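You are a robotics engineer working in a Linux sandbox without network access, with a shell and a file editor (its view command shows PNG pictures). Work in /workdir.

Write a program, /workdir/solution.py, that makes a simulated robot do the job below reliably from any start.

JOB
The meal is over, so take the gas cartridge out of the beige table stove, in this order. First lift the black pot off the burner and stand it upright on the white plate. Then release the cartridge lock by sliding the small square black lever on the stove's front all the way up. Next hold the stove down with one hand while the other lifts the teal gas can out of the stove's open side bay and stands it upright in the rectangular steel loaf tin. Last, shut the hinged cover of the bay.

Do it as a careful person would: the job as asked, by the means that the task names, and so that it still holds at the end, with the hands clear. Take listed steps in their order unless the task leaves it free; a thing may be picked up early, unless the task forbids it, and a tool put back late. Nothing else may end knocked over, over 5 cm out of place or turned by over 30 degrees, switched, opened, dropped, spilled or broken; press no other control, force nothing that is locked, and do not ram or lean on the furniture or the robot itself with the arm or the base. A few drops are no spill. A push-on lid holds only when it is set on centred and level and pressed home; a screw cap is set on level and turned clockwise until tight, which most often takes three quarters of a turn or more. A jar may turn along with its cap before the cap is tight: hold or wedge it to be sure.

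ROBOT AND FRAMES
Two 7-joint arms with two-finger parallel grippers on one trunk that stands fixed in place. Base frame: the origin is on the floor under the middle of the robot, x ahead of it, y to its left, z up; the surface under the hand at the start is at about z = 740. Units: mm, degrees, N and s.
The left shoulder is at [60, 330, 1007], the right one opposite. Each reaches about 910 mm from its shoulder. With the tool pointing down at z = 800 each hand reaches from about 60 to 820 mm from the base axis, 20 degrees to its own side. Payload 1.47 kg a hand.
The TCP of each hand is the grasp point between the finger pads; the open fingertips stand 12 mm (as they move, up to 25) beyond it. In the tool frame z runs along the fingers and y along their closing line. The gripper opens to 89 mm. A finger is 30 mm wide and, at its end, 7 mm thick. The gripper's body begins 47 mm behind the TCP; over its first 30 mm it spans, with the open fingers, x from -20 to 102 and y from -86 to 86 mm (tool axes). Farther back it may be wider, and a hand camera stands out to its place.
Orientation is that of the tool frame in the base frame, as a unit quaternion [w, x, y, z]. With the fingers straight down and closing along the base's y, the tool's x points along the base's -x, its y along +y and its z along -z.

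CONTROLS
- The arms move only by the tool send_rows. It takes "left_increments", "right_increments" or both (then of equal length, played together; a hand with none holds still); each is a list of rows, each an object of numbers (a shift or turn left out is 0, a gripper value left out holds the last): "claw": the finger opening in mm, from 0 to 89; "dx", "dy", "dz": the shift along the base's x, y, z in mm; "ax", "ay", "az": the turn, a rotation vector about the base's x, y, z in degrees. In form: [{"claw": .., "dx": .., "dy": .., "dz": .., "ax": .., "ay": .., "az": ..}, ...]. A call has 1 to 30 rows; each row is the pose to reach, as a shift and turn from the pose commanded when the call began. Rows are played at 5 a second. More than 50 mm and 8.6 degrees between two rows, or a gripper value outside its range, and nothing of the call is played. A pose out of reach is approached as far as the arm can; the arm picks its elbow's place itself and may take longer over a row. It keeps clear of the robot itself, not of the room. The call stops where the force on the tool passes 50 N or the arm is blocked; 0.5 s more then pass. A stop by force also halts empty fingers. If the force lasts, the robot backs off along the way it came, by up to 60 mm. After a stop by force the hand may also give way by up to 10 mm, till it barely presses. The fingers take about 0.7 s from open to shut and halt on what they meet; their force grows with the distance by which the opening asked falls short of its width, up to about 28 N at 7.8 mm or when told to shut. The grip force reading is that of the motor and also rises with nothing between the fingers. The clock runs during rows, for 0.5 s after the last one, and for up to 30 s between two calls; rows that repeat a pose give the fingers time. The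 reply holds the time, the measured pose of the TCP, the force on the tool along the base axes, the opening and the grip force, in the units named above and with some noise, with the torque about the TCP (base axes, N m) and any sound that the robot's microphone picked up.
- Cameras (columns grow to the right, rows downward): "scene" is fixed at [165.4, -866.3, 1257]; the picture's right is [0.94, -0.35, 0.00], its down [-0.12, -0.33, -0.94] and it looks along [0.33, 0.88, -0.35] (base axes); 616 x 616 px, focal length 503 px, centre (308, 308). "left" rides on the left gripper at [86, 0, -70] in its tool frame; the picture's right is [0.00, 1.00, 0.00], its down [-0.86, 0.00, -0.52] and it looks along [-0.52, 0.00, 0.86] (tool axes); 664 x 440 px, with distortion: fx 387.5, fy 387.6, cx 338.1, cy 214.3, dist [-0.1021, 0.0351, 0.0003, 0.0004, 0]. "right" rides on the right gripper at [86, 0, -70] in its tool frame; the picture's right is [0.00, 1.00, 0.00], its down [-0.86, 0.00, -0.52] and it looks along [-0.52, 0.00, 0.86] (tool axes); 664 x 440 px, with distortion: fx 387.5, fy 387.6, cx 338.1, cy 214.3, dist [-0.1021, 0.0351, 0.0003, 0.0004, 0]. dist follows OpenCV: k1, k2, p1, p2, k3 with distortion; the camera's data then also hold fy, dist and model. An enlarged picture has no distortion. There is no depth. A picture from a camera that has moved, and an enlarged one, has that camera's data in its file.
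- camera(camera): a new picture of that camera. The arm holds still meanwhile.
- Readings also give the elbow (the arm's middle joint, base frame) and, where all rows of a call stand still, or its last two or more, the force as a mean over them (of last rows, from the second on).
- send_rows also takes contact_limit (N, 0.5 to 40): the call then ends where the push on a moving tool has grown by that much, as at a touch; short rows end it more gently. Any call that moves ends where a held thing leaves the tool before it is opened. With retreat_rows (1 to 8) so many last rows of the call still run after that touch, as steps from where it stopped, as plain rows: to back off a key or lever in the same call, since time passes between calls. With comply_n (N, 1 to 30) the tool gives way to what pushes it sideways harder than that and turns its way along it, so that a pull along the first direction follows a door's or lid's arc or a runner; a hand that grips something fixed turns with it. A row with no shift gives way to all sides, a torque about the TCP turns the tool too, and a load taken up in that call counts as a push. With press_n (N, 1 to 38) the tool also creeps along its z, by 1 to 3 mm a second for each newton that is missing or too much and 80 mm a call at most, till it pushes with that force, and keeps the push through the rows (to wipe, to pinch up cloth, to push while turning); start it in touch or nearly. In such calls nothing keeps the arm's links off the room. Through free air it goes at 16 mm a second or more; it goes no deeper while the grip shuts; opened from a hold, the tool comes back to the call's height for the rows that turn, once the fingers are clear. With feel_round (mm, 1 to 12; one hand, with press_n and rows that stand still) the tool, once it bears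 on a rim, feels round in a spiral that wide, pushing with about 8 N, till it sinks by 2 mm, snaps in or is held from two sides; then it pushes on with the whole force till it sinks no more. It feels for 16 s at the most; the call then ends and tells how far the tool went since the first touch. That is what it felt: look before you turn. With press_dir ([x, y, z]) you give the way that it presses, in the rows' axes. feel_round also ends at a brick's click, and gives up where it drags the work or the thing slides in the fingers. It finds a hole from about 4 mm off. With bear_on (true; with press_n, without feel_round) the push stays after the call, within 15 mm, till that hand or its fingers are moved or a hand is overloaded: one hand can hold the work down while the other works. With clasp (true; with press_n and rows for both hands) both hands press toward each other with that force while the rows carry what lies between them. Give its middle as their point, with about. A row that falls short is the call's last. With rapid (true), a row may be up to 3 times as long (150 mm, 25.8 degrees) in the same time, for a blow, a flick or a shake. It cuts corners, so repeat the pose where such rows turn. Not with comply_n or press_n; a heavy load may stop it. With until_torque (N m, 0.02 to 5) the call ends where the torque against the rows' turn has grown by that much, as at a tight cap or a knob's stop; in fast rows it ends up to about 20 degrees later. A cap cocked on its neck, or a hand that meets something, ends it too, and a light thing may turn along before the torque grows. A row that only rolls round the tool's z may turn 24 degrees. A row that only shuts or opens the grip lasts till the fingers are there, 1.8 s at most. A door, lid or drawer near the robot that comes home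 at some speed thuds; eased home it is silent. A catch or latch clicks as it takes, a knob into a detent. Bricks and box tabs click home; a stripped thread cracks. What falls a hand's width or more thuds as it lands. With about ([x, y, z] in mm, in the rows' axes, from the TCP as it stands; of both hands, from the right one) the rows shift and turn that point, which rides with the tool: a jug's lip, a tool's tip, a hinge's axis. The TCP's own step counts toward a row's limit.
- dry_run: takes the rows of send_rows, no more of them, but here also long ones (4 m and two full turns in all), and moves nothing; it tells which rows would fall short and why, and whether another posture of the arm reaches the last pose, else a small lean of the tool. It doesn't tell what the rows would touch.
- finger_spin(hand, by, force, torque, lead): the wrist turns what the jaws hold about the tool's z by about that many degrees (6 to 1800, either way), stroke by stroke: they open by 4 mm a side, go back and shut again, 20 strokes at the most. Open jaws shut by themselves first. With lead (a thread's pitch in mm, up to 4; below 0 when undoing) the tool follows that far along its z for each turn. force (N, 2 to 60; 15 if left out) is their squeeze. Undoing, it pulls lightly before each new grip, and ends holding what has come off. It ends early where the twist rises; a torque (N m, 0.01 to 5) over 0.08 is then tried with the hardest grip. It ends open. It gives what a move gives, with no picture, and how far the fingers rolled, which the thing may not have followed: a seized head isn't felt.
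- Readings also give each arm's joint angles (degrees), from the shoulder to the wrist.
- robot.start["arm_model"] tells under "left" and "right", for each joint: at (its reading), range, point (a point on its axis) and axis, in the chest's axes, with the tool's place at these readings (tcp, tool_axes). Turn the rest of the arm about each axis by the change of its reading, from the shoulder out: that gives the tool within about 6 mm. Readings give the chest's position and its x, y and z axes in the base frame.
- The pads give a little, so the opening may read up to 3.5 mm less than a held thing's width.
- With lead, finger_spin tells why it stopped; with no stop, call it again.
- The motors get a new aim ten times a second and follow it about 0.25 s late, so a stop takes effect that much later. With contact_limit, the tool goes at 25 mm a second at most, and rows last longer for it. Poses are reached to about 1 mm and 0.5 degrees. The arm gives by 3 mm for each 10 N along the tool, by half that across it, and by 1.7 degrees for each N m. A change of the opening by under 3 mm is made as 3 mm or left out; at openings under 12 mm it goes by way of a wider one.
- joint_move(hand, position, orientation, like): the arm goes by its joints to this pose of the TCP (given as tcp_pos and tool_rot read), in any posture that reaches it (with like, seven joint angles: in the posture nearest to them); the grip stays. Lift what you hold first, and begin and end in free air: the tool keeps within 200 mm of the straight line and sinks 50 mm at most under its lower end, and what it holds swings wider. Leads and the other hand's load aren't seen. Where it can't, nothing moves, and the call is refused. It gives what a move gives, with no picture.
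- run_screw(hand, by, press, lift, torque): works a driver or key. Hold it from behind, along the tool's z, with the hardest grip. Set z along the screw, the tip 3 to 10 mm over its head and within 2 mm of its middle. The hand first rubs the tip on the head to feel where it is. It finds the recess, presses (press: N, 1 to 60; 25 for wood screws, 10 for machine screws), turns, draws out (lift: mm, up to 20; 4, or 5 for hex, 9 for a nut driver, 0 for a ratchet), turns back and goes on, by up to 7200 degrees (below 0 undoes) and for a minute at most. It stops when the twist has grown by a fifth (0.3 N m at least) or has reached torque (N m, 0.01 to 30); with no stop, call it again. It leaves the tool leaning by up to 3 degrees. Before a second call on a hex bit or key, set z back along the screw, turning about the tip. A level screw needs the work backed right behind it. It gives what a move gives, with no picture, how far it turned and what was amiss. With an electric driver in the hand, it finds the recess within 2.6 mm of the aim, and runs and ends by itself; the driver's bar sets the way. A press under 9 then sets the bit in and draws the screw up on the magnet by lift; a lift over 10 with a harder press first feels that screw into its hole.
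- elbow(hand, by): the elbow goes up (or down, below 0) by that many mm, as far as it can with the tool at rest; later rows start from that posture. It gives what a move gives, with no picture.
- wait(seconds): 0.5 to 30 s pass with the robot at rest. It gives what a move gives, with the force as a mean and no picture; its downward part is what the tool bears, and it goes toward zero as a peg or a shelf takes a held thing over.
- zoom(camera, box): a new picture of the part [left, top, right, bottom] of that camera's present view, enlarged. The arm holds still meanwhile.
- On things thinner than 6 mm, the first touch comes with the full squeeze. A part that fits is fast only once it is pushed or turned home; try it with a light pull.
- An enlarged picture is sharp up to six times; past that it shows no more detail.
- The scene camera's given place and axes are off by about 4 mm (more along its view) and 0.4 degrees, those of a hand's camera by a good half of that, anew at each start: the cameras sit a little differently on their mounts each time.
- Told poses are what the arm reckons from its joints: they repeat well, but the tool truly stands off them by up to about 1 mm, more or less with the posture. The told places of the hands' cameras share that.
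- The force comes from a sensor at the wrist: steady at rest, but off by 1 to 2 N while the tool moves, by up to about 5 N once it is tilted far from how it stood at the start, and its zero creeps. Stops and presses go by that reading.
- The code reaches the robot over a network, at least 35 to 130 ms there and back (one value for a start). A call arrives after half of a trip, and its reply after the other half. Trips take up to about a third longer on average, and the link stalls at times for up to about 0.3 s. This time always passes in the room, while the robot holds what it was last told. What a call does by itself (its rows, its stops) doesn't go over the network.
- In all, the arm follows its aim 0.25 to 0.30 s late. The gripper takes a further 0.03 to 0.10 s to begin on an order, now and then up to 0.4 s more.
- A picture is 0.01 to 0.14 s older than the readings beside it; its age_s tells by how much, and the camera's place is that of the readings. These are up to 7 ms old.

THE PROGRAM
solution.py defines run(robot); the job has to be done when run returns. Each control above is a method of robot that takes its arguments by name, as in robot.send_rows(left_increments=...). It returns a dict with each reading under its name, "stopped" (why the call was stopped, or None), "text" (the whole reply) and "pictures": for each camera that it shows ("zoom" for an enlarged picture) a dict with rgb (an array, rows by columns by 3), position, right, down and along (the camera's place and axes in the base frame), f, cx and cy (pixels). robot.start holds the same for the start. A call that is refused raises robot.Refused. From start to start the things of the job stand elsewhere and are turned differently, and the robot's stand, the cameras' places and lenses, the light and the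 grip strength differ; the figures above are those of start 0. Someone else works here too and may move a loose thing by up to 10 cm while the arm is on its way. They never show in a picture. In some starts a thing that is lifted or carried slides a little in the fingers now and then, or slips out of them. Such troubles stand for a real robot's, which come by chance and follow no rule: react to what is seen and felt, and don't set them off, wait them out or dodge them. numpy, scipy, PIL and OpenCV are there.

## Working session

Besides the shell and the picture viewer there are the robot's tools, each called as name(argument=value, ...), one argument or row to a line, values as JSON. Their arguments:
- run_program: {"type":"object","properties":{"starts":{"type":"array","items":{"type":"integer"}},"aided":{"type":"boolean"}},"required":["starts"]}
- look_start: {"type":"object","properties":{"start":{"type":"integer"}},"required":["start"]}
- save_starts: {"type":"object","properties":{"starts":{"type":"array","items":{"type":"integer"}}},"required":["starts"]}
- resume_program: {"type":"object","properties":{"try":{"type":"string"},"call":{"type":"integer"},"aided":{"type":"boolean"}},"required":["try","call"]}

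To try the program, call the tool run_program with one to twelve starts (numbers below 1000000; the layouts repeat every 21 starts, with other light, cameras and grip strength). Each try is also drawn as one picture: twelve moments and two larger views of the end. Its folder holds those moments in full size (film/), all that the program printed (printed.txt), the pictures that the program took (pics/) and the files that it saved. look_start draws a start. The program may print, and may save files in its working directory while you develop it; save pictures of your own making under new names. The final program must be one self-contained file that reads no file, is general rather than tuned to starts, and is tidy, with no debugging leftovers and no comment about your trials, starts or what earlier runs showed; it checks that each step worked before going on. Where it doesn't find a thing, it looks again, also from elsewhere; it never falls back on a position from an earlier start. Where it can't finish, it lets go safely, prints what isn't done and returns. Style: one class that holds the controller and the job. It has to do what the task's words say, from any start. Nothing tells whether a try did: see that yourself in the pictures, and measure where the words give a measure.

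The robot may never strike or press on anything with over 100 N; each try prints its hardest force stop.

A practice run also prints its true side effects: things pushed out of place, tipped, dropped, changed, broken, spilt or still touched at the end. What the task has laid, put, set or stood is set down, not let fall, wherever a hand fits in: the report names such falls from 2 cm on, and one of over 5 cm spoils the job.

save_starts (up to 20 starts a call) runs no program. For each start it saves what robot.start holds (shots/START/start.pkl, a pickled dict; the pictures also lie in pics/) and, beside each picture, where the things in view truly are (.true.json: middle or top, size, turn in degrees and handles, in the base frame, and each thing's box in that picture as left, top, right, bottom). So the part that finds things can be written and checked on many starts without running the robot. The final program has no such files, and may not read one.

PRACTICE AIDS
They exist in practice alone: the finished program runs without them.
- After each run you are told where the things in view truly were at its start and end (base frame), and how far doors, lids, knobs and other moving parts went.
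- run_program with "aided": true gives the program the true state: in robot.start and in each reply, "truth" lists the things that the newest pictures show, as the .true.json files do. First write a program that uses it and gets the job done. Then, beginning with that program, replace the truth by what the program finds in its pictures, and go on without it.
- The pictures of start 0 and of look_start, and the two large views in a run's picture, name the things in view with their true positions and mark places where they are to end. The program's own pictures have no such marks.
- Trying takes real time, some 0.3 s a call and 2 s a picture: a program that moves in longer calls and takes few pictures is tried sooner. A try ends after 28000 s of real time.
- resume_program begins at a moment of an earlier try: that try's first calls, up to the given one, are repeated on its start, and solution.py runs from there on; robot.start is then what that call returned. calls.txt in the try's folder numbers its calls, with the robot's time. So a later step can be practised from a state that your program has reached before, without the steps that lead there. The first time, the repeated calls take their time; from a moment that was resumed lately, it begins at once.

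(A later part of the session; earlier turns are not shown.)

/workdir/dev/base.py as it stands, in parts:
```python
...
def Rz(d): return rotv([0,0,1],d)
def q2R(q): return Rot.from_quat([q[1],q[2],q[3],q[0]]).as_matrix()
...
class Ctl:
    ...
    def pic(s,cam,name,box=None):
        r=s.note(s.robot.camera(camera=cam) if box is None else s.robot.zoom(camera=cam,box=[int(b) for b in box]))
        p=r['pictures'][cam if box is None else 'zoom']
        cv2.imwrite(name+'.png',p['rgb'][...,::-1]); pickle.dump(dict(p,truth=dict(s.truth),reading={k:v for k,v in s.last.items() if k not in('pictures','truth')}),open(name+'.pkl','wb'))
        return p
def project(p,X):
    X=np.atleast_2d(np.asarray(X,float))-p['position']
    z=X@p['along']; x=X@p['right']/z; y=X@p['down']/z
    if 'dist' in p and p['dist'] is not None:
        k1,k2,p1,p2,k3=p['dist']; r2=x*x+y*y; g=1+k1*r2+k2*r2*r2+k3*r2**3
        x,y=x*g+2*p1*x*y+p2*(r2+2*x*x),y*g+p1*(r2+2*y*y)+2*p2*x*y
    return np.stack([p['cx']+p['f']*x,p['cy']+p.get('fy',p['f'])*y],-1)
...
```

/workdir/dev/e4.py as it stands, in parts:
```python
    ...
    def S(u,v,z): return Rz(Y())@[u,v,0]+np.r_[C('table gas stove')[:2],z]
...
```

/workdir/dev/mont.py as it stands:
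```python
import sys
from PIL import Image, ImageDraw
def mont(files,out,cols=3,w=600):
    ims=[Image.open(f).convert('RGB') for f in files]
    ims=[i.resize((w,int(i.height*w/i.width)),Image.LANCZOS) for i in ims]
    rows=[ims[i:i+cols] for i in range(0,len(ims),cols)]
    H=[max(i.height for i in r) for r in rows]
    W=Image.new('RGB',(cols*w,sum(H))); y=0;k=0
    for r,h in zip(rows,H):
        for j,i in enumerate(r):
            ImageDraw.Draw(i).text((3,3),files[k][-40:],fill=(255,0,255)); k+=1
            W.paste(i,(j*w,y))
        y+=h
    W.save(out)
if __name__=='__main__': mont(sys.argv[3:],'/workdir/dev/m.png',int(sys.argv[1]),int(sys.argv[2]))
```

View /workdir/dev/m.png

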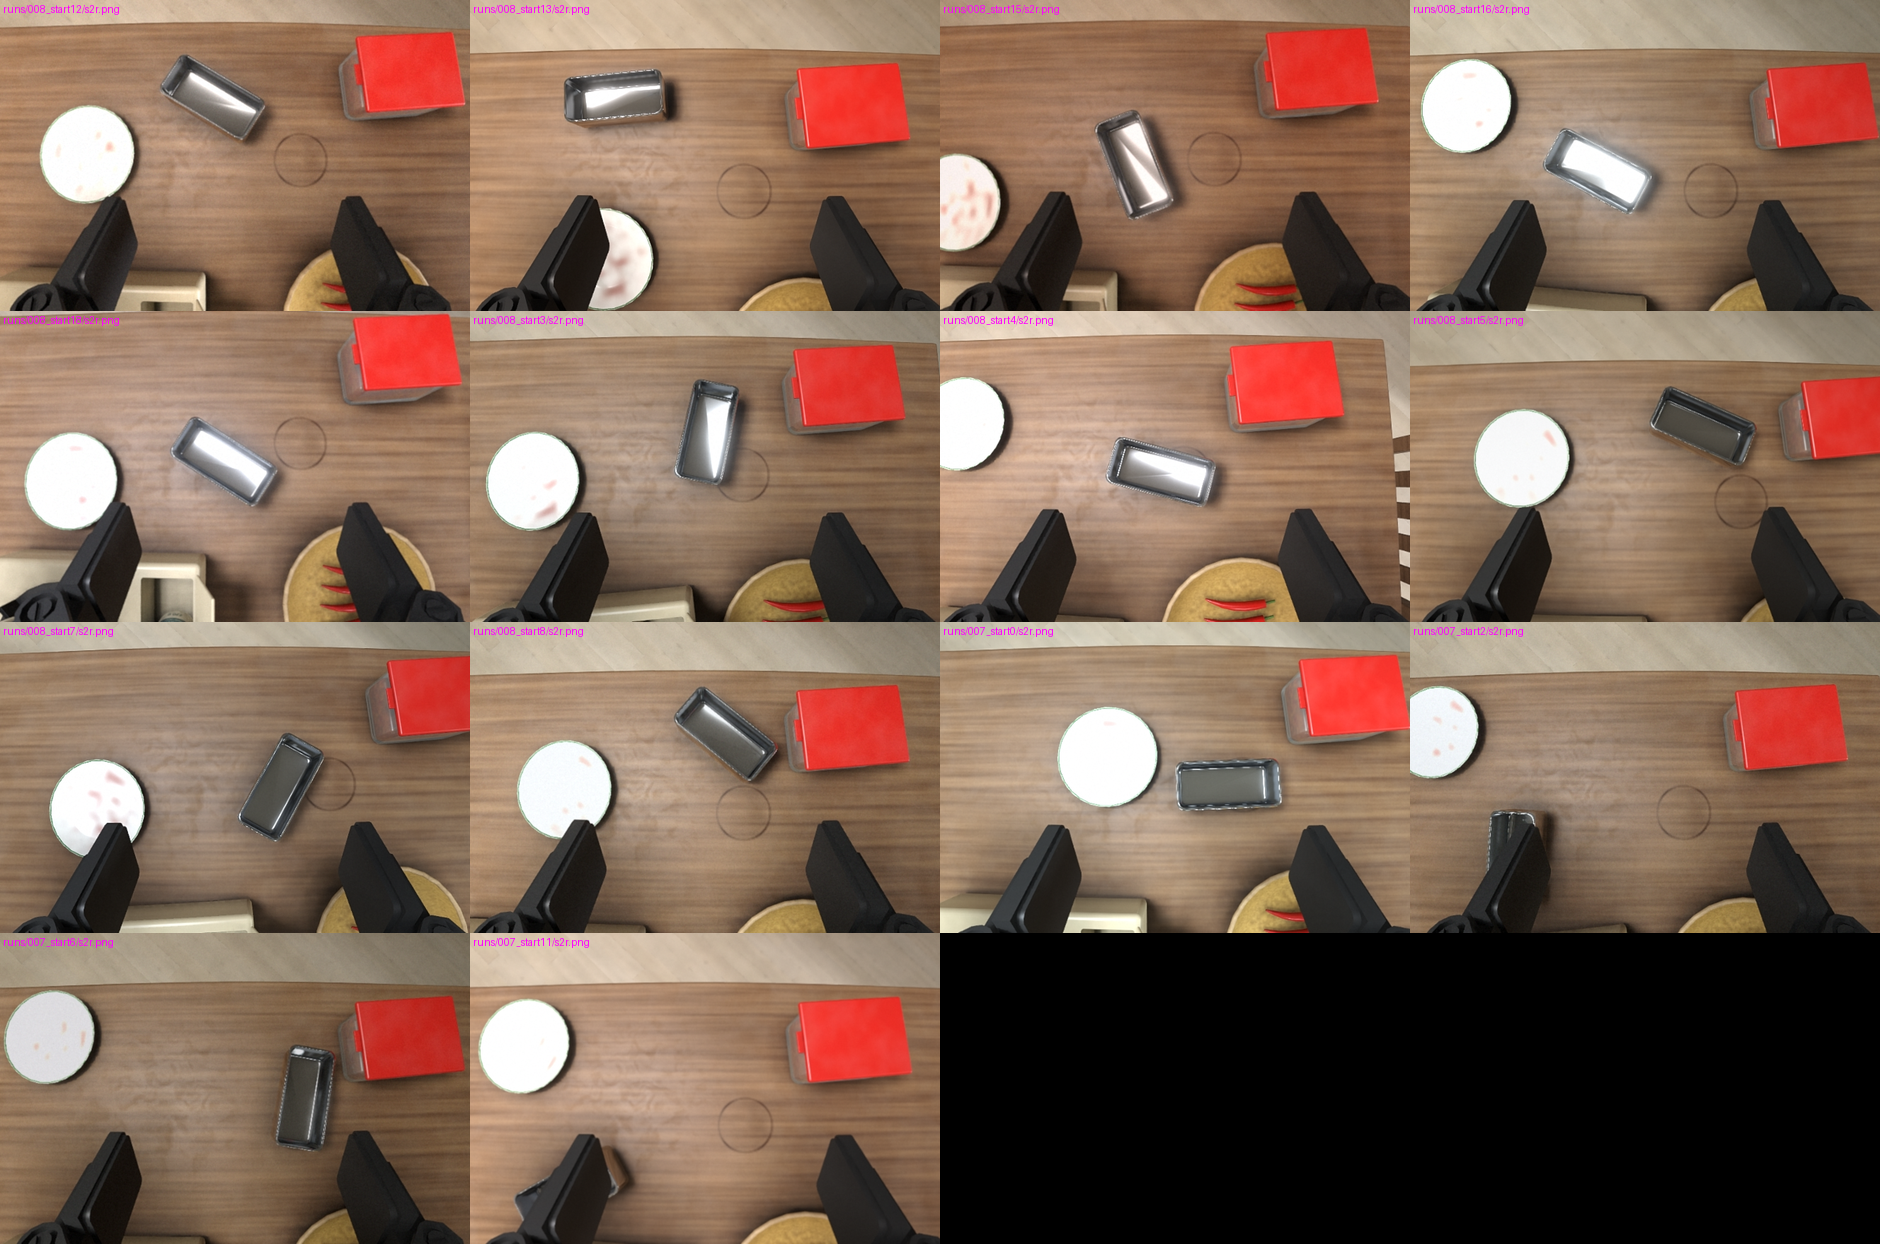

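```bash
cd /workdir; python3 dev/mont.py 4 470 runs/008_start{12,16,5}/{tin,ahead,can5,can6}.png runs/008_start{12,16}/{stove,lever,can0,can3}.png
```

```text
(no output)
```

View /workdir/dev/m.png

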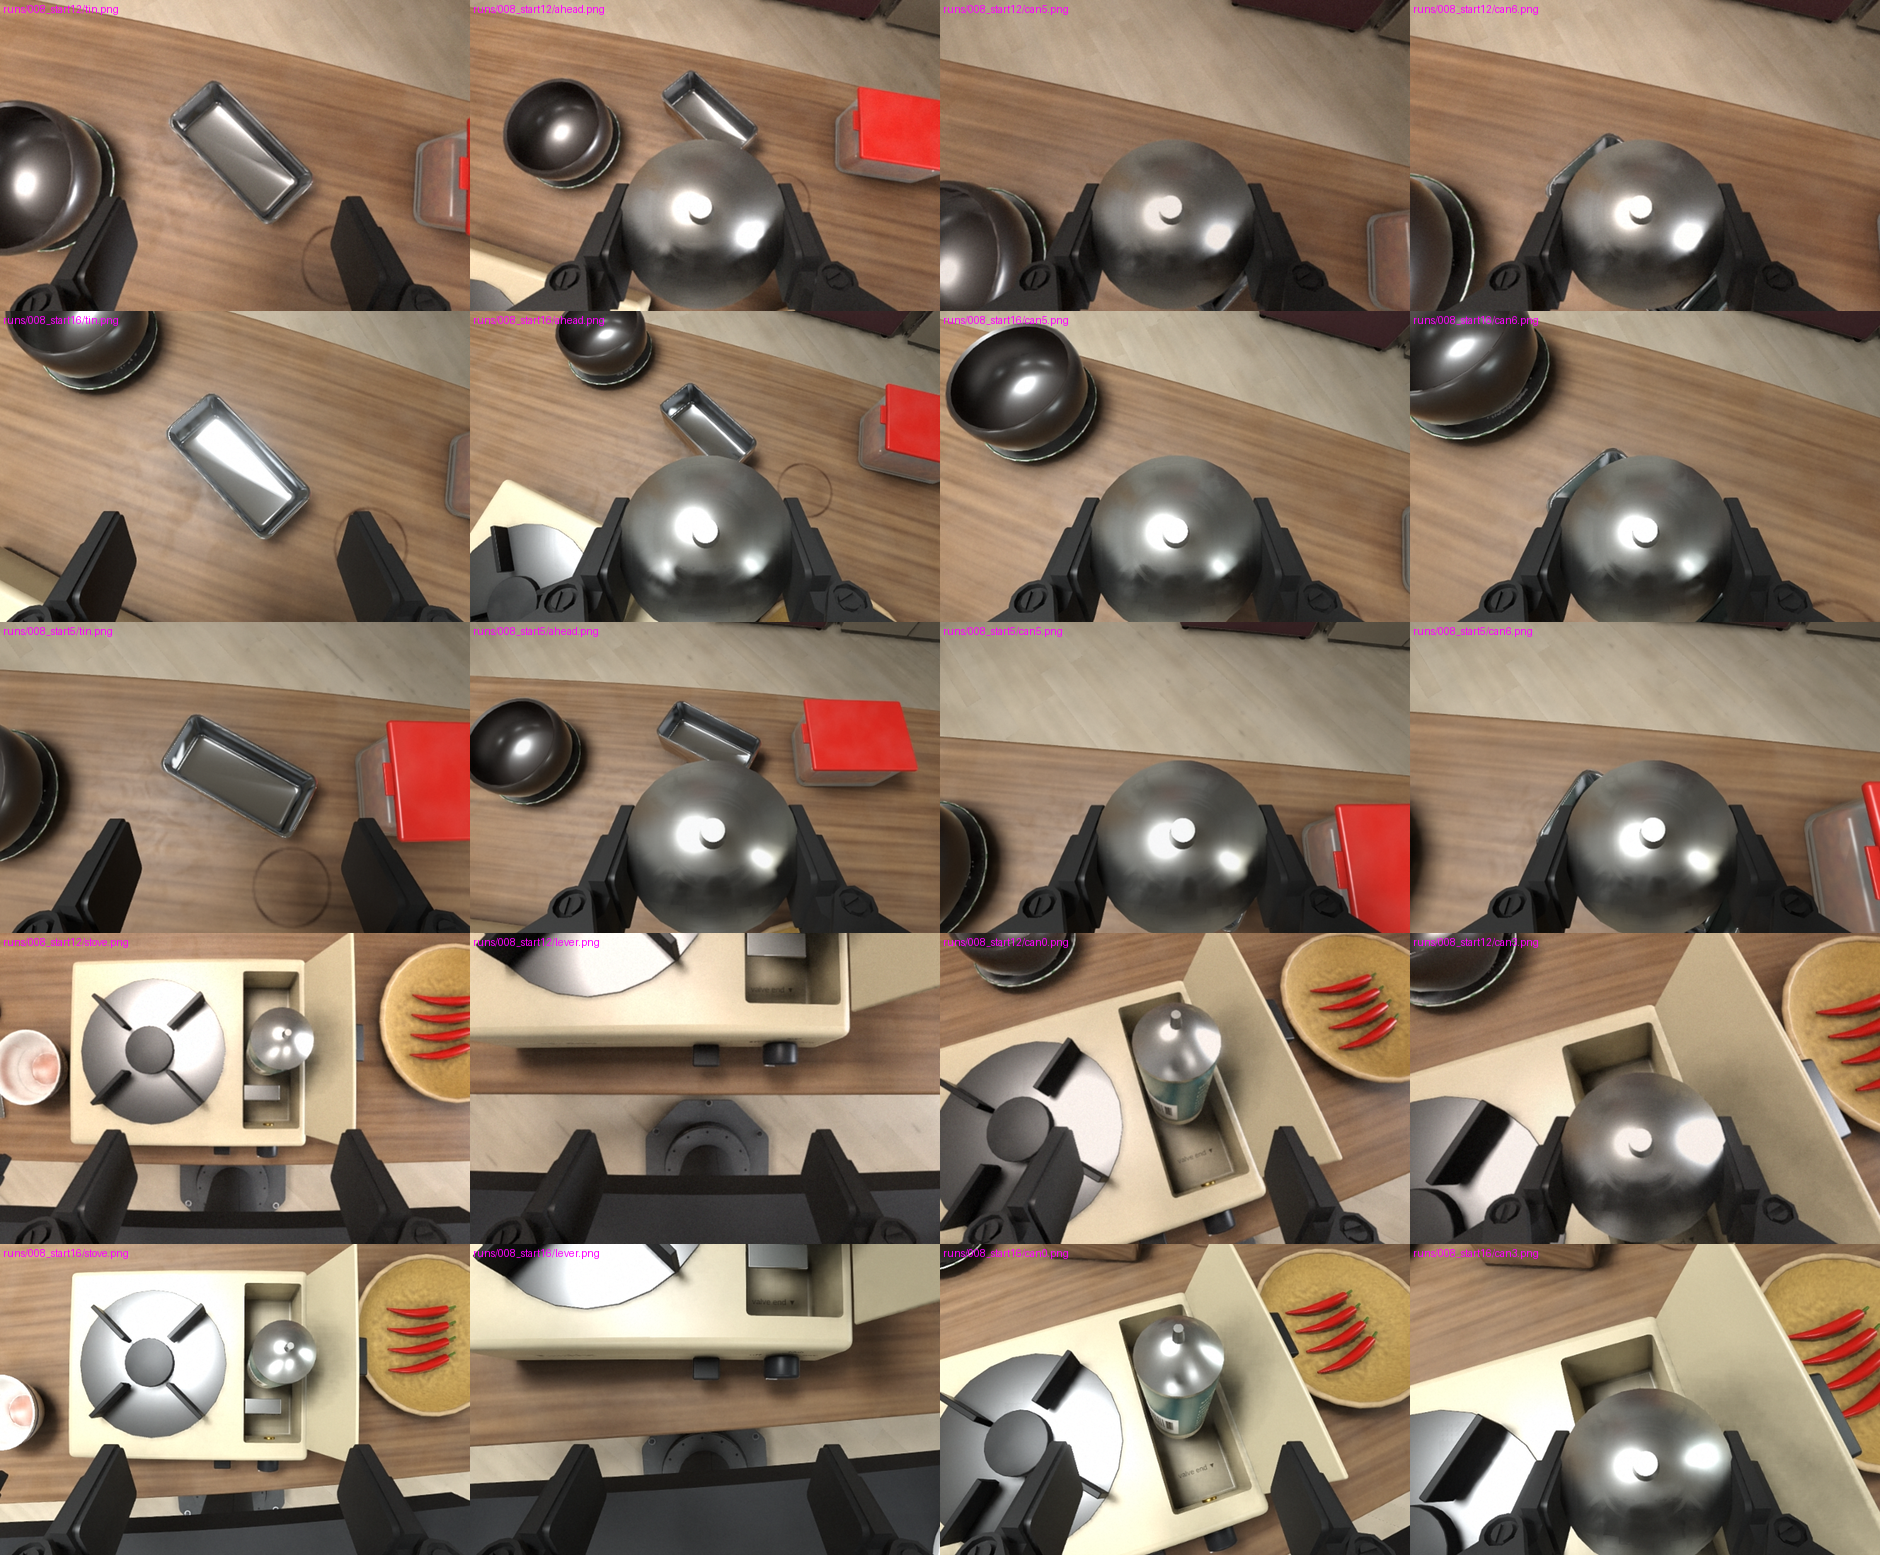

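```bash
cd /workdir; cat > dev/col.py <<'EOF'
import sys,glob,pickle; sys.path.insert(0,'dev')
from base import *
D=sorted(glob.glob('runs/008_*'))+['runs/007_start%d'%i for i in(0,2,6,11,13)]
def ld(d,n): return pickle.load(open(f'{d}/{n}.pkl','rb'))
def col(p,X):
    uv=project(p,X).round().astype(int); ok=(uv>=0).all(1)&(uv[:,0]<664)&(uv[:,1]<280)
    if ok.sum()<3: return '      -       '
    c=cv2.blur(p['rgb'],(3,3))[uv[ok,1],uv[ok,0]].astype(float)+4
    return '%3d %5.2f %5.2f'%(np.median(c.mean(1)),np.median(np.log(c[:,0]/c[:,1])),np.median(np.log(c[:,1]/c[:,2])))
rng=np.random.default_rng(0)
print('table | stove | pot | table2 | plate | tin | floor')
for d in D:
    p=ld(d,'s1l'); T=p['truth']; s=T['table gas stove']; R=Rz(s['yaw']+90); c=np.r_[s['centre'][:2],0]
    b=lambda lo,hi: rng.uniform(lo,hi,(200,3))
    o=[col(p,b([150,-100,740],[200,300,740])@R.T+c),col(p,b([90,100,822],[120,150,822])@R.T+c),col(p,b([-40,0,880],[40,90,880])@R.T+c)]
    p=ld(d,'s2r'); T=p['truth']
    o+=[col(p,b([650,-400,740],[850,100,740])),col(p,b([-40,-40,0],[40,40,0])+T['lunch plate']['centre']),col(p,b([-30,-70,30],[30,70,30])@Rz(T['steel loaf tin']['yaw']).T+T['steel loaf tin']['centre']),col(p,b([1010,-200,740],[1030,0,740]))]
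    print(d[-7:],' | '.join(o))
print({k:v for k,v in p.items() if k not in('rgb','truth','reading')}); print(T['steel loaf tin'],T['lunch plate'])
EOF
python3 dev/col.py
```

```text
table | stove | pot | table2 | plate | tin | floor
start12 124  0.19  0.18 | 220  0.00  0.05 |  66  0.05  0.02 | 130  0.24  0.23 | 258  0.00  0.00 | 114  0.04  0.03 | 130  0.27  0.28
start13 157  0.24  0.24 | 248  0.00  0.13 |       -        | 133  0.23  0.21 |       -        | 111  0.03  0.02 | 191  0.11  0.15
start15 130  0.23  0.22 | 242 -0.01  0.11 |  77  0.09  0.06 | 119  0.28  0.23 | 243  0.05  0.04 | 171  0.08  0.03 | 115  0.32  0.32
start16 134  0.15  0.19 | 240 -0.02  0.07 |  77  0.01  0.04 | 139  0.15  0.15 | 258  0.00  0.00 | 258  0.00  0.00 | 181  0.07  0.13
start18 130  0.14  0.10 | 223 -0.03 -0.02 |  78  0.00 -0.06 | 155  0.15  0.09 | 258  0.00  0.00 | 169  0.00 -0.01 | 143  0.21  0.19
_start3 151  0.16  0.17 | 258  0.00  0.01 |  89  0.03  0.02 | 138  0.15  0.14 | 258  0.00  0.00 | 132 -0.00  0.00 | 137  0.20  0.23
_start4 156  0.16  0.14 | 251 -0.02  0.00 |  76  0.05  0.01 | 154  0.17  0.13 | 259  0.00  0.00 | 159  0.00  0.00 | 153  0.22  0.21
_start5 154  0.15  0.16 | 253 -0.02 -0.01 |  80  0.03  0.02 | 135  0.16  0.15 | 253  0.00 -0.00 |  73  0.04  0.10 | 172  0.07  0.13
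_start7 127  0.15  0.13 | 226  0.02  0.07 |  62  0.03 -0.01 | 129  0.13  0.11 | 258  0.00  0.00 |  80  0.01  0.06 | 130  0.20  0.22
_start8 162  0.18  0.17 | 253  0.00  0.00 |  87  0.06  0.04 | 122  0.16  0.15 | 256 -0.01 -0.01 |  83  0.02  0.05 | 188  0.06  0.12
_start0 150  0.13  0.13 | 257 -0.01 -0.00 |  85 -0.01 -0.01 | 158  0.09  0.09 | 259  0.00  0.00 | 107 -0.02  0.06 | 146  0.17  0.22
_start2 131  0.18  0.15 | 229  0.01  0.08 |  61  0.07  0.03 | 131  0.17  0.17 | 248 -0.02 -0.02 |  54 -0.04  0.04 | 178  0.06  0.12
_start6 148  0.15  0.18 | 244 -0.02 -0.01 |  71  0.04  0.05 | 123  0.17  0.17 | 224  0.01 -0.01 |  64  0.04  0.08 | 153  0.08  0.15
start11 107  0.20  0.16 | 221  0.03  0.11 |  59  0.09  0.04 | 147  0.20  0.16 | 259  0.00  0.00 |       -        | 194  0.10  0.12
start13 167  0.24  0.25 | 251  0.00  0.08 |  69  0.13  0.11 | 145  0.22  0.20 |       -        | 120  0.03  0.01 | 193  0.11  0.15
{'position': array([ 747.5, -170.1, 1218.4]), 'right': array([ 0.0024, -1.    , -0.0024]), 'down': array([-0.9964, -0.0022, -0.0853]), 'along': array([ 0.0853,  0.0026, -0.9964]), 'f': 387.5, 'cx': 338.1, 'cy': 214.3, 'fy': 387.6, 'dist': array([-0.1021,  0.0351,  0.0003,  0.0004,  0.    ]), 'model': 'radial', 'age_s': 0.02}
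{'name': 'steel loaf tin', 'centre': [872.0, -16.0, 770.0], 'size': [75.0, 160.0, 60.0], 'yaw': -175.0, 'tilt': 0, 'foot_top_z': [740.0, 800.0]} {'name': 'lunch plate', 'centre': [606.0, 7.0, 751.0], 'size': [170.0, 162.0, 23.0], 'yaw': -76.0, 'tilt': 0, 'foot_top_z': [740.0, 763.0]}
```

```bash
cd /workdir; cat > dev/c2.py <<'EOF'
import sys,glob,pickle; sys.path.insert(0,'dev')
from base import *
out=[]
for d,n in(('008_start18','s2r'),('007_start0','s2r'),('008_start7','tin'),('007_start2','s1l')):
    p=pickle.load(open(f'runs/{d}/{n}.pkl','rb')); im=p['rgb']
    print(im[100,100],im[250,330],im[30,300])
    c=cv2.GaussianBlur(im.astype(np.float32),(0,0),1)+4
    br=np.log(c[...,0]/c[...,2]); a=np.log(c[...,0]/c[...,1])
    g=lambda x:cv2.cvtColor(np.clip(x,0,255).astype(np.uint8),cv2.COLOR_GRAY2BGR)
    out.append(np.hstack([im[...,::-1],g(br*350+40),g(a*700+40)]))
cv2.imwrite('dev/m.png',cv2.resize(np.vstack(out),None,fx=.8,fy=.8,interpolation=cv2.INTER_AREA))
EOF
python3 dev/c2.py
```

```text
[183 147 124] [98 97 98] [176 141 114]
[182 154 124] [170 152 137] [208 202 184]
[155 128 105] [81 80 75] [153 126  98]
[157 125  97] [186 182 178] [158 130 109]
```

View /workdir/dev/m.png

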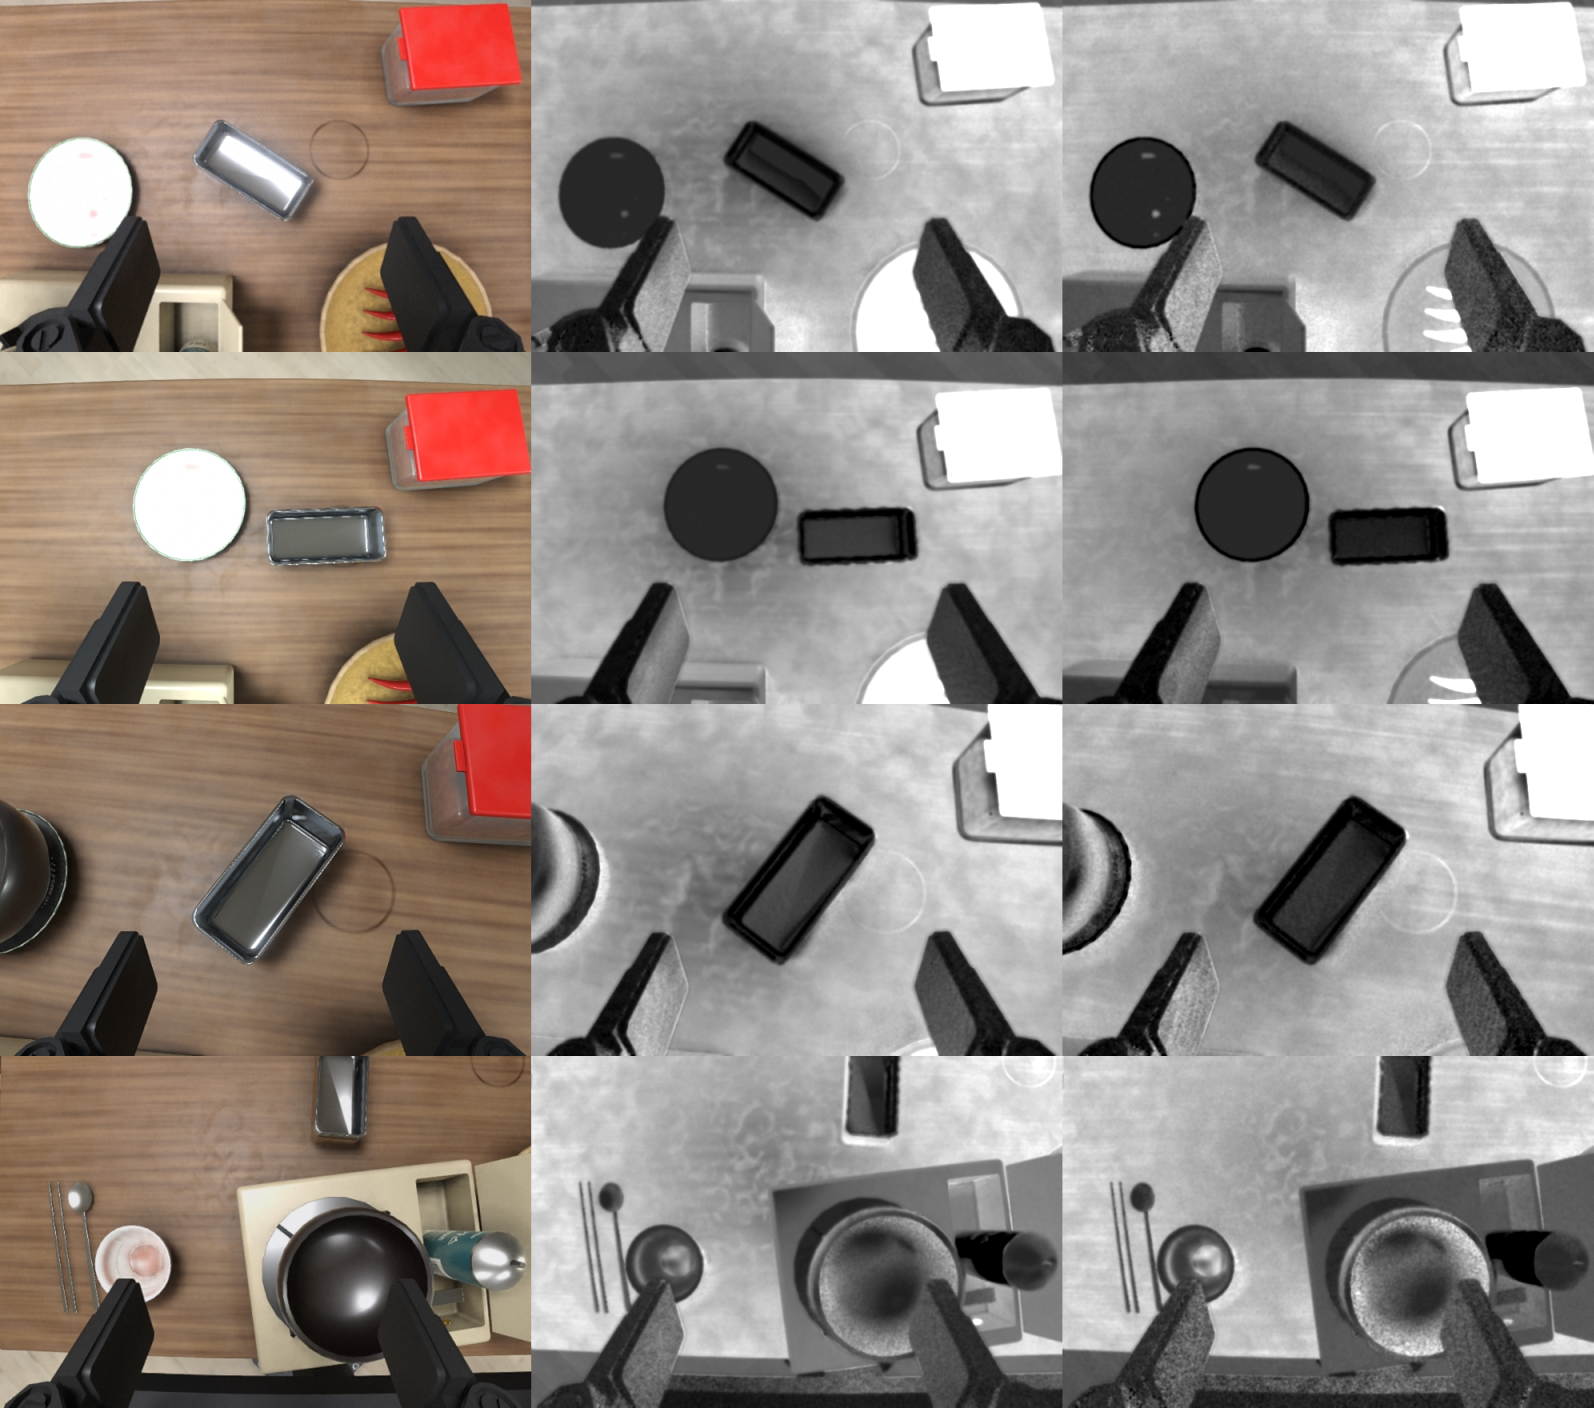

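```bash
cd /workdir; cat > dev/eyes.py <<'EOF'
import cv2
import numpy as np
from scipy.ndimage import map_coordinates
from scipy.spatial.transform import Rotation

TABLE = 740.0
UP = np.array([0.0, 0.0, 1.0])
STOVE_TOP = 822.0
POT_PROFILE = np.array([(48, 0), (64, 10), (75, 26), (81, 44), (82, 56), (81, 68), (78, 78)], float)
POT_INNER=71.
PLATE_R=85.; PLATE_Z=763.
TIN=np.array([37.5,80.]); TIN_Z=800.; TIN_CORNER=9.
CAN_R=32.; CAN_SH=151.; CAN_TOP=185.; NOZ=3.5
BAY=np.array([-105.,105,-154,-78]); TRAY=np.array([104.,824]); HALF=np.array([130.,165])
LIGHTER=(1,0,0); DARKER=(-1,0,0); PALE=(-1,1,0); STEEL=(0,2.5,.15); ANY=(0,0,1); BLACK=(.7,0,.3)

def turn(axis, degrees):
    return Rotation.from_rotvec(np.asarray(axis, float) * degrees, degrees=True).as_matrix()
def yaw(degrees):
    return turn(UP, degrees)
def ring(count):
    a = np.arange(count) * 2 * np.pi / count
    return np.stack([np.cos(a), np.sin(a), 0 * a], 1)
def project(view, points):
    rel = points - view['position']
    depth = np.maximum(rel @ view['along'], 1.0)
    x, y = rel @ view['right'] / depth, rel @ view['down'] / depth
    k1, k2, p1, p2, k3 = view.get('dist', np.zeros(5))
    r2 = np.minimum(x * x + y * y, 2.0)
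    gain = 1 + r2 * (k1 + r2 * (k2 + r2 * k3))
    x, y = (x * gain + 2 * p1 * x * y + p2 * (r2 + 2 * x * x),
            y * gain + 2 * p2 * x * y + p1 * (r2 + 2 * y * y))
    return np.stack([view['cx'] + view['f'] * x, view['cy'] + view.get('fy', view['f']) * y], -1)
def sample(image, pixels):
    return map_coordinates(image, [pixels[..., 1], pixels[..., 0]], order=1, mode='constant')

def prepare(pic, pos=None, rot=None, width=None):
    view = dict(pic)
    rgb = cv2.GaussianBlur(pic['rgb'].astype(np.float32), (0, 0), 0.8)
    red, green, blue = np.moveaxis(np.log(rgb + 15), -1, 0)
    view['light'] = np.log(rgb.mean(-1) + 25)
    view['warm'] = 1.5 * red - green - 0.5 * blue
    free = np.zeros(rgb.shape[:2], np.uint8)
    free[3:-3, 3:-3] = 1
    if pos is not None:
        tip = 14 + (89 - width) * 0.16
        for side in (-1, 1):
            for part in (((15, 0, tip), (15, 9, tip), (15, 0, -30), (15, 18, -30)),
                         ((11, 5, -10), (11, 20, -10), (11, 0, -45), (11, 48, -45), (11, 35, -25))):
                corners = np.array([(s * x, side * (width / 2 + y), z) for x, y, z in part for s in (-1, 1)])
                hull = cv2.convexHull(project(pic, corners @ rot.T + pos).astype(np.int32))
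                cv2.fillConvexPoly(free, hull, 0)
                cv2.polylines(free, [hull], True, 0, 12)
    view['free'] = free.astype(np.float32)
    wood = (free > 0) & (view['warm'] > 0.15) & (view['warm'] < 0.65) & (rgb.mean(-1) > 60)
    if wood.sum() < 500: wood = free > 0
    level = np.median(view['light'][wood]); warmth = max(np.median(view['warm'][wood]), 0.2)
    view['white'] = np.clip((view['light'] - level - 0.22) / 0.15, -1, 1)
    view['dark'] = np.clip((level - view['light'] - 0.35) / 0.2, -1, 1)
    view['grey'] = np.clip((0.4 - view['warm'] / warmth) / 0.25, -1, 1)
    return view

def lean(tx, ty):
    return Rotation.from_rotvec([tx, ty, 0], degrees=True).as_matrix()
def join(*parts):
    return (np.vstack([p[0] for p in parts]), np.vstack([p[1] for p in parts]),
            np.vstack([np.broadcast_to(p[2], p[0].shape) for p in parts]))
def circle(centre, radius, kind, count):
    out = ring(count)
    return np.asarray(centre, float) + radius * out, out, kind
def line(a, b, out, kind, step=6):
    pts = np.linspace(a, b, int(np.linalg.norm(np.subtract(a, b)) / step) + 2)
    return pts, np.broadcast_to(out, pts.shape), kind
def silhouette(profile, eye, kind, count):
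    out = ring(count)
    slope = (profile[:, 0] - (out @ eye)[:, None]) / np.maximum(eye[2] - profile[:, 1], 1)
    r, z = profile[slope.argmax(1)].T
    return out * r[:, None] + z[:, None] * UP, out, kind

def stove_shape(eye):
    parts = []
    for out, half, length in (((1, 0, 0), HALF[0], 150), ((-1, 0, 0), HALF[0], 150), ((0, 1, 0), HALF[1], 115)):
        out = np.array(out, float)
        middle = out * (half - 8) + UP * (STOVE_TOP - 8)
        sight = eye - middle
        if sight @ out < 0:
            off = (sight[2] * out - (sight @ out) * UP)
            middle = middle + 8 * off / np.linalg.norm(off)
            side = np.cross(UP, out) * length
            parts.append(line(middle - side, middle + side, out, PALE))
    u0, u1, v0, v1 = BAY; z = STOVE_TOP
    parts += [line((u0 + 6, v1, z), (u1 - 6, v1, z), (0, 1, 0), LIGHTER), line((u0 + 6, v0, z), (u1 - 6, v0, z), (0, -1, 0), LIGHTER),
              line((u0, v0 + 6, z), (u0, v1 - 6, z), (-1, 0, 0), LIGHTER), line((u1, v0 + 6, z), (u1, v1 - 6, z), (1, 0, 0), LIGHTER)]
    return join(*parts)
def pot_shape(eye):
    return join(silhouette(POT_PROFILE, eye, BLACK, 96), circle((0, 0, 78), POT_INNER, ANY, 64))
def plate_shape(eye):
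    return join(circle((0, 0, PLATE_Z), PLATE_R, PALE, 96))
def tin_shape(eye):
    a, b = TIN; c = TIN_CORNER
    parts = []
    for s in (-1, 1):
        parts += [line((s * a, c - b, TIN_Z), (s * a, b - c, TIN_Z), (s, 0, 0), STEEL, 3),
                  line((c - a, s * b, TIN_Z), (a - c, s * b, TIN_Z), (0, s, 0), STEEL, 3)]
    return join(*parts)
def can_shape(eye):
    return join(circle((0, 0, 0), CAN_R, (0,1.5,1), 72), circle((0, 0, CAN_TOP - CAN_SH), NOZ, (-.6,0,.4), 24))

def place(pose):
    """pose: x y z lean_x lean_y yaw"""
    return lean(pose[3], pose[4]) @ yaw(pose[5]), pose[:3]

def fit(views, shape, guess, spread, rounds=3, dbg=None):
    pose = np.array(guess, float); spread = np.array(spread, float)
    loose = np.flatnonzero(spread)
    rng = np.random.default_rng(0)
    for scale in (1, 0.3, 0.05, 0.02):
        rot, origin = place(pose)
        rows, peaks = [], []
        found = []
        for view in views:
            points, across, kind = shape((view['position'] - origin) @ rot)
            world = points @ rot.T + origin
            pixels = project(view, world)
            along = project(view, world + np.cross(UP, across) @ rot.T) - pixels
            normal = along[:, ::-1] * (1, -1) / (np.linalg.norm(along, axis=1, keepdims=True) + 1e-9)
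            normal *= np.sign(((project(view, world + across @ rot.T) - pixels) * normal).sum(1, keepdims=True))
            slope = []
            for i in loose:
                r, o = place(pose + np.eye(6)[i] * 0.1)
                slope.append(((project(view, points @ r.T + o) - pixels) * normal).sum(1) * 10 * spread[i])
            seen = sample(view['free'], pixels) > 0.5
            found.append((view, pixels[seen], normal[seen], kind[seen], np.array(slope).T[seen], len(seen)))
        slope = np.vstack([f[4] for f in found])
        if len(slope) < 12: return pose, 0.0
        noise = np.sqrt((slope ** 2).sum(1).mean()) * scale
        reach = int(min(3 * noise + 5, 70))
        steps = np.arange(-reach - 1, reach + 1.1, 0.5)
        edge = []
        for view, pixels, normal, kind, _, _ in found:
            at = pixels[:, None] + steps[:, None] * normal[:, None]
            light, warm, free = (sample(view[k], at) for k in ('light', 'warm', 'free'))
            light, warm = light[:, 4:] - light[:, :-4], warm[:, 4:] - warm[:, :-4]
            e = np.maximum(kind[:, :1] * light + kind[:, 1:2] * warm, 0) + kind[:, 2:] * np.abs(light)
            edge.append(e * (free[:, 4:] * free[:, :-4] > 0.9))
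        edge = np.vstack(edge); steps = steps[3:-3]
        before, here, after = edge[:, :-2], edge[:, 1:-1], edge[:, 2:]
        peak = np.where((here > before) & (here >= after), here ** 2 / (here ** 2 + 0.12 ** 2), 0)
        best = np.argsort(-peak, axis=1)[:, :8]
        where = steps + 0.25 * (before - after) / np.minimum(before + after - 2 * here, -1e-9)
        where, peak = np.take_along_axis(where, best, 1), np.take_along_axis(peak, best, 1)
        def match(shift, width):
            return peak * np.exp(-0.5 * ((where - shift[..., None]) / width) ** 2)
        offset = (pose - guess)[loose] / spread[loose]
        move = np.zeros(len(loose))
        if scale > 0.1:
            trials = rng.normal(size=(1500, len(loose))) * scale * 1.3
            for shrink in (0.12, 0.05, 0.02):
                score = match(trials @ slope.T, max(noise * shrink, 1.2)).max(-1).mean(-1) - 0.004 * ((trials + offset) ** 2).sum(1)
                elite = trials[np.argsort(-score)[:20]]
                trials = np.repeat(elite, 30, 0) + rng.normal(size=(600, len(loose))) * scale * shrink * 1.5
            move = elite[0]
        for width in (2, 1.5, 1.2, 1.0):
            m = match(slope @ move, width)
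            weight, target = m.max(1), np.take_along_axis(where, m.argmax(1)[:, None], 1)[:, 0]
            move = np.linalg.solve(slope.T @ (slope * weight[:, None]) + 4 * np.eye(len(loose)), slope.T @ (weight * target) - 4 * offset)
        pose[loose] += move * spread[loose]
    if dbg is not None: dbg.update(found=found, weight=weight, res=target - slope @ move)
    return pose, weight.sum() / max(len(weight), 0.5 * found[0][5])

CELL = 4
GRID = np.stack(np.meshgrid(np.arange(60, 1100, CELL), np.arange(-600, 600, CELL), indexing='ij'), -1).astype(float)
def search(views, feature, height, template, yaws=(0,), count=3):
    points = np.dstack([GRID, np.full(GRID.shape[:2], height)])
    total = seen = 0
    for view in views:
        pixels = project(view, points)
        free = sample(view['free'], pixels)
        total = total + free * sample(feature(view), pixels); seen = seen + free
    top = (total / np.maximum(seen, 1)).astype(np.float32)
    local = np.stack(np.meshgrid(*[np.arange(-240, 241, CELL)] * 2, indexing='ij'), -1)
    scores = []
    for angle in yaws:
        u, v = np.moveaxis(local @ yaw(angle)[:2, :2], -1, 0)
        inside, outside = template(u, v)
        scores.append(cv2.filter2D(top, -1, (inside / inside.sum() - outside / outside.sum()) / 2, borderType=cv2.BORDER_CONSTANT))
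    score, which = np.max(scores, 0), np.argmax(scores, 0)
    out = []
    for _ in range(count):
        at = np.unravel_index(score.argmax(), score.shape)
        out.append((np.r_[GRID[at], 0, 0, 0, yaws[which[at]]], float(score[at])))
        score[np.linalg.norm(GRID - GRID[at], axis=-1) < 50] = -1
    return out
def box(u, v, a, b): return np.maximum(np.abs(u) - a, np.abs(v) - b)
def stove_template(u, v):
    d = box(u, v, 130, 165)
    return (d < -3) & (np.hypot(u, v - 45) > 108) & (box(u, v + 116, 105, 38) > 2), ((d > 3) & (d < 25) & (v > -160)) | (box(u, v + 116, 100, 34) < 0)
def disc_template(r):
    return lambda u, v: ((np.hypot(u, v) < r - 2) & (np.hypot(u, v) > r - 30), (np.hypot(u, v) > r + 2) & (np.hypot(u, v) < r + 22))
def tin_template(u, v):
    d = box(u, v, 37, 80)
    return d < -1, (d > 1) & (d < 20)
EOF
cat > dev/ev.py <<'EOF'
import sys,glob,pickle,time; sys.path.insert(0,'dev')
import numpy as np, cv2
import eyes as E
from base import q2R
D=sorted(glob.glob('runs/008_*'))+['runs/007_start%d'%i for i in(0,2,6,11,13)]
LEFT=('s1l','s2l','pot','potgrip','potheld')
def ld(d,n):
    p=pickle.load(open(f'{d}/{n}.pkl','rb')); h='left' if n in LEFT else 'right'; r=p['reading']
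    if n in('over','tinz'): return E.prepare(p)
    return E.prepare(p,np.array(r[h+'_tcp_pos']),q2R(r[h+'_tool_rot']),r[h+'_width'])
def draw(v,shape,pose,crop=True,k=3,dbg=None):
    R,o=E.place(np.array(pose,float)); P,_,_=shape((v['position']-o)@R); uv=E.project(v,P@R.T+o)
    im=v['rgb'][...,::-1].copy(); im[v['free']<.5]//=2
    lo=np.maximum(uv.min(0)-15,0).astype(int) if crop else np.zeros(2,int); hi=np.minimum(uv.max(0)+15,im.shape[1::-1]).astype(int) if crop else np.array(im.shape[1::-1])
    im=cv2.resize(im[lo[1]:hi[1],lo[0]:hi[0]],None,fx=k,fy=k,interpolation=cv2.INTER_CUBIC)
    for p in uv: cv2.circle(im,tuple((((p-lo+.5)*k-.5)*8).astype(int)),10,(255,0,255),-1,cv2.LINE_AA,3)
    return im
def sheet(ims,cols=4,w=470):
    out=[]
    for i in ims:
        s=w/max(i.shape[:2]); i=cv2.resize(i,None,fx=s,fy=s,interpolation=cv2.INTER_AREA); out.append(i)
    H=max(i.shape[0] for i in out); S=np.zeros((H*((len(out)-1)//cols+1),w*cols,3),np.uint8)
    for k,i in enumerate(out): S[k//cols*H:k//cols*H+i.shape[0],k%cols*w:k%cols*w+i.shape[1]]=i[:,:w]
    cv2.imwrite('dev/m.png',S)
def err(pose,t,dy=0,mod=360): return '%5.1f %5.1f %5.1f'%(pose[0]-t['centre'][0],pose[1]-t['centre'][1],(pose[5]-t['yaw']-dy+mod/2)%mod-mod/2)
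EOF
cat > dev/t1.py <<'EOF'
from ev import *
for d in D:
    t0=time.time()
    n=[ld(d,k) for k in('s1l','s1r')]; f=[ld(d,k) for k in('s2l','s2r')]; T={**n[1]['truth'],**f[1]['truth']}
    o=[]
    c=E.search(n,lambda v:v['white'],822,E.stove_template,range(-30,31,3))
    p,q=E.fit(n,E.stove_shape,c[0][0],[4,4,0,0,0,2]); o.append('%.2f %.2f %s q%.2f'%(c[0][1],c[1][1],err(p,T['table gas stove'],90),q))
    c=E.search(n+f,lambda v:np.minimum(v['white'],v['grey']),763,E.disc_template(85))
    p,q=E.fit(f,E.plate_shape,c[0][0],[4,4,0,0,0,0]); o.append('%.2f %.2f %s q%.2f'%(c[0][1],c[1][1],err(p,T['lunch plate'])[:11],q))
    c=E.search(n+f,lambda v:v['grey'],800,E.tin_template,range(0,180,6))
    p,q=E.fit(f,E.tin_shape,c[0][0],[4,4,0,0,0,3]); o.append('%.2f %.2f %s q%.2f'%(c[0][1],c[1][1],err(p,T['steel loaf tin'],0,180),q))
    c=E.search(n,lambda v:v['dark'],908,E.disc_template(82))
    p,q=E.fit(n,E.pot_shape,c[0][0]+[0,0,848,0,0,0],[4,4,0,0,0,0]); o.append('%.2f %.2f %s q%.2f'%(c[0][1],c[1][1],err(p,T['earthenware pot'])[:11],q))
    print(d[-3:],' | '.join(o),'%.1fs'%(time.time()-t0))
EOF
python3 dev/t1.py
```

```text
t12 0.61 0.34   1.5   3.8   0.1 q0.39 | 0.96 0.19   3.0   3.2 q0.49 | 0.89 0.50   1.1   2.6  -0.5 q0.46 | 0.74 0.18  -1.7   1.3 q0.46 1.3s
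t13 0.52 0.36   0.3  -1.0  -0.6 q0.47 | 0.87 0.22   0.9  -1.1 q0.84 | 0.75 0.49   0.9  -1.6  -0.1 q0.56 | 0.52 0.28  -0.0  -2.5 q0.40 1.0s
t15 0.69 0.35   4.0   2.0   0.1 q0.47 | 0.91 0.19   4.3   1.8 q0.61 | 0.77 0.54   2.0   4.9  -0.3 q0.52 | 0.81 0.20   2.3   2.3 q0.61 1.2s
t16 0.60 0.43   1.8   0.9  -0.3 q0.44 | 0.95 0.26   0.1   1.7 q0.59 | 0.83 0.59  -0.0   1.6   0.1 q0.48 | 0.68 0.24   2.2  -1.0 q0.44 1.3s
t18 0.58 0.34   0.3  -0.5   0.1 q0.50 | 0.93 0.32   0.2  -0.3 q0.55 | 0.90 0.50  -0.1  -0.5  -0.1 q0.59 | 0.71 0.24   1.4  -1.2 q0.56 1.1s
rt3 0.57 0.43   1.2   2.3  -0.5 q0.46 | 0.96 0.29   2.0   1.9 q0.65 | 0.87 0.49   1.0   4.2   1.9 q0.50 | 0.67 0.22   1.7   1.4 q0.40 1.4s
rt4 0.54 0.35   1.8   1.0   0.0 q0.57 | 0.98 0.27   1.6  -0.2 q0.73 | 0.87 0.53   0.9   0.4   0.2 q0.60 | 0.81 0.23   2.2   0.6 q0.69 1.1s
rt5 0.63 0.45  -0.9  -1.4   0.2 q0.50 | 0.97 0.23  -1.2  -0.5 q0.69 | 0.82 0.56  -1.2  -0.5   0.7 q0.58 | 0.62 0.24  -0.9   0.2 q0.49 1.1s
rt7 0.62 0.43  -0.1   1.4   0.4 q0.49 | 0.96 0.28  -0.1  -0.1 q0.69 | 0.94 0.53   1.4   0.8  -0.5 q0.58 | 0.58 0.20  -0.4   2.2 q0.42 1.1s
rt8 0.61 0.31   0.3   0.3  -0.1 q0.65 | 0.97 0.22   0.1   0.6 q0.88 | 0.90 0.55  -0.5   2.0  -1.2 q0.51 | 0.80 0.22  -0.1   1.2 q0.45 1.1s
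rt0 0.62 0.39   2.0  -0.4   0.1 q0.45 | 0.95 0.29   1.2   1.4 q0.58 | 0.92 0.52  -3.1  -1.7   0.1 q0.61 | 0.78 0.19   1.9  -0.7 q0.53 1.3s
rt2 0.58 0.40   0.5   1.1  -0.8 q0.48 | 0.95 0.28   3.1   1.9 q0.56 | 0.87 0.54   0.5   4.0  -1.0 q0.72 | 0.60 0.25  -0.6   0.1 q0.57 1.2s
rt6 0.55 0.37  -1.5   1.1   0.2 q0.57 | 0.94 0.22  -2.2   1.1 q0.89 | 0.80 0.54   0.4   3.1   0.1 q0.67 | 0.77 0.24  -2.2   1.0 q0.59 1.2s
t11 0.55 0.43   0.1  -0.1  -0.3 q0.46 | 0.97 0.24   0.2  -0.2 q0.75 | 0.81 0.53   1.1   1.3  -0.4 q0.88 | 0.62 0.29   0.3   0.9 q0.47 1.1s
t13 0.53 0.35   0.3  -1.1  -0.7 q0.50 | 0.87 0.26   0.8  -1.3 q0.85 | 0.75 0.51   0.9  -1.6  -0.2 q0.55 | 0.53 0.28   0.0  -2.2 q0.40 1.1s
```

```bash
cd /workdir; cat > dev/t2.py <<'EOF'
from ev import *
ims=[]
for d in ('runs/008_start8','runs/008_start15'):
    v=ld(d,'stove'); t=v['truth']['table gas stove']
    p,q=E.fit([v],E.stove_shape,[*t['centre'][:2],0,0,0,t['yaw']+90],[4,4,0,0,0,2]); print(err(p,t,90),q); ims.append(draw(v,E.stove_shape,p))
    v=ld(d,'pot'); t=v['truth']['earthenware pot']
    p,q=E.fit([v],E.pot_shape,[*t['centre'][:2],848,0,0,0],[4,4,0,0,0,0]); print(err(p,t),q); ims.append(draw(v,E.pot_shape,p))
    v=ld(d,'tin'); t=v['truth']['steel loaf tin']
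    p,q=E.fit([v],E.tin_shape,[*t['centre'][:2],0,0,0,t['yaw']],[4,4,0,0,0,2]); print(err(p,t),q); ims.append(draw(v,E.tin_shape,p,k=4))
sheet(ims,3,660)
EOF
python3 dev/t2.py
```

```text
 -0.5   1.7  -0.0 0.7643269353949343
  1.9   2.5 -90.0 0.3663136628300687
 -0.4   2.3  -0.1 0.5950183406399071
  3.5  -0.3  -0.1 0.7819509969608268
  2.0   1.5 -90.0 0.8034365473108886
  3.5   0.3   0.1 0.5946937663287873
```

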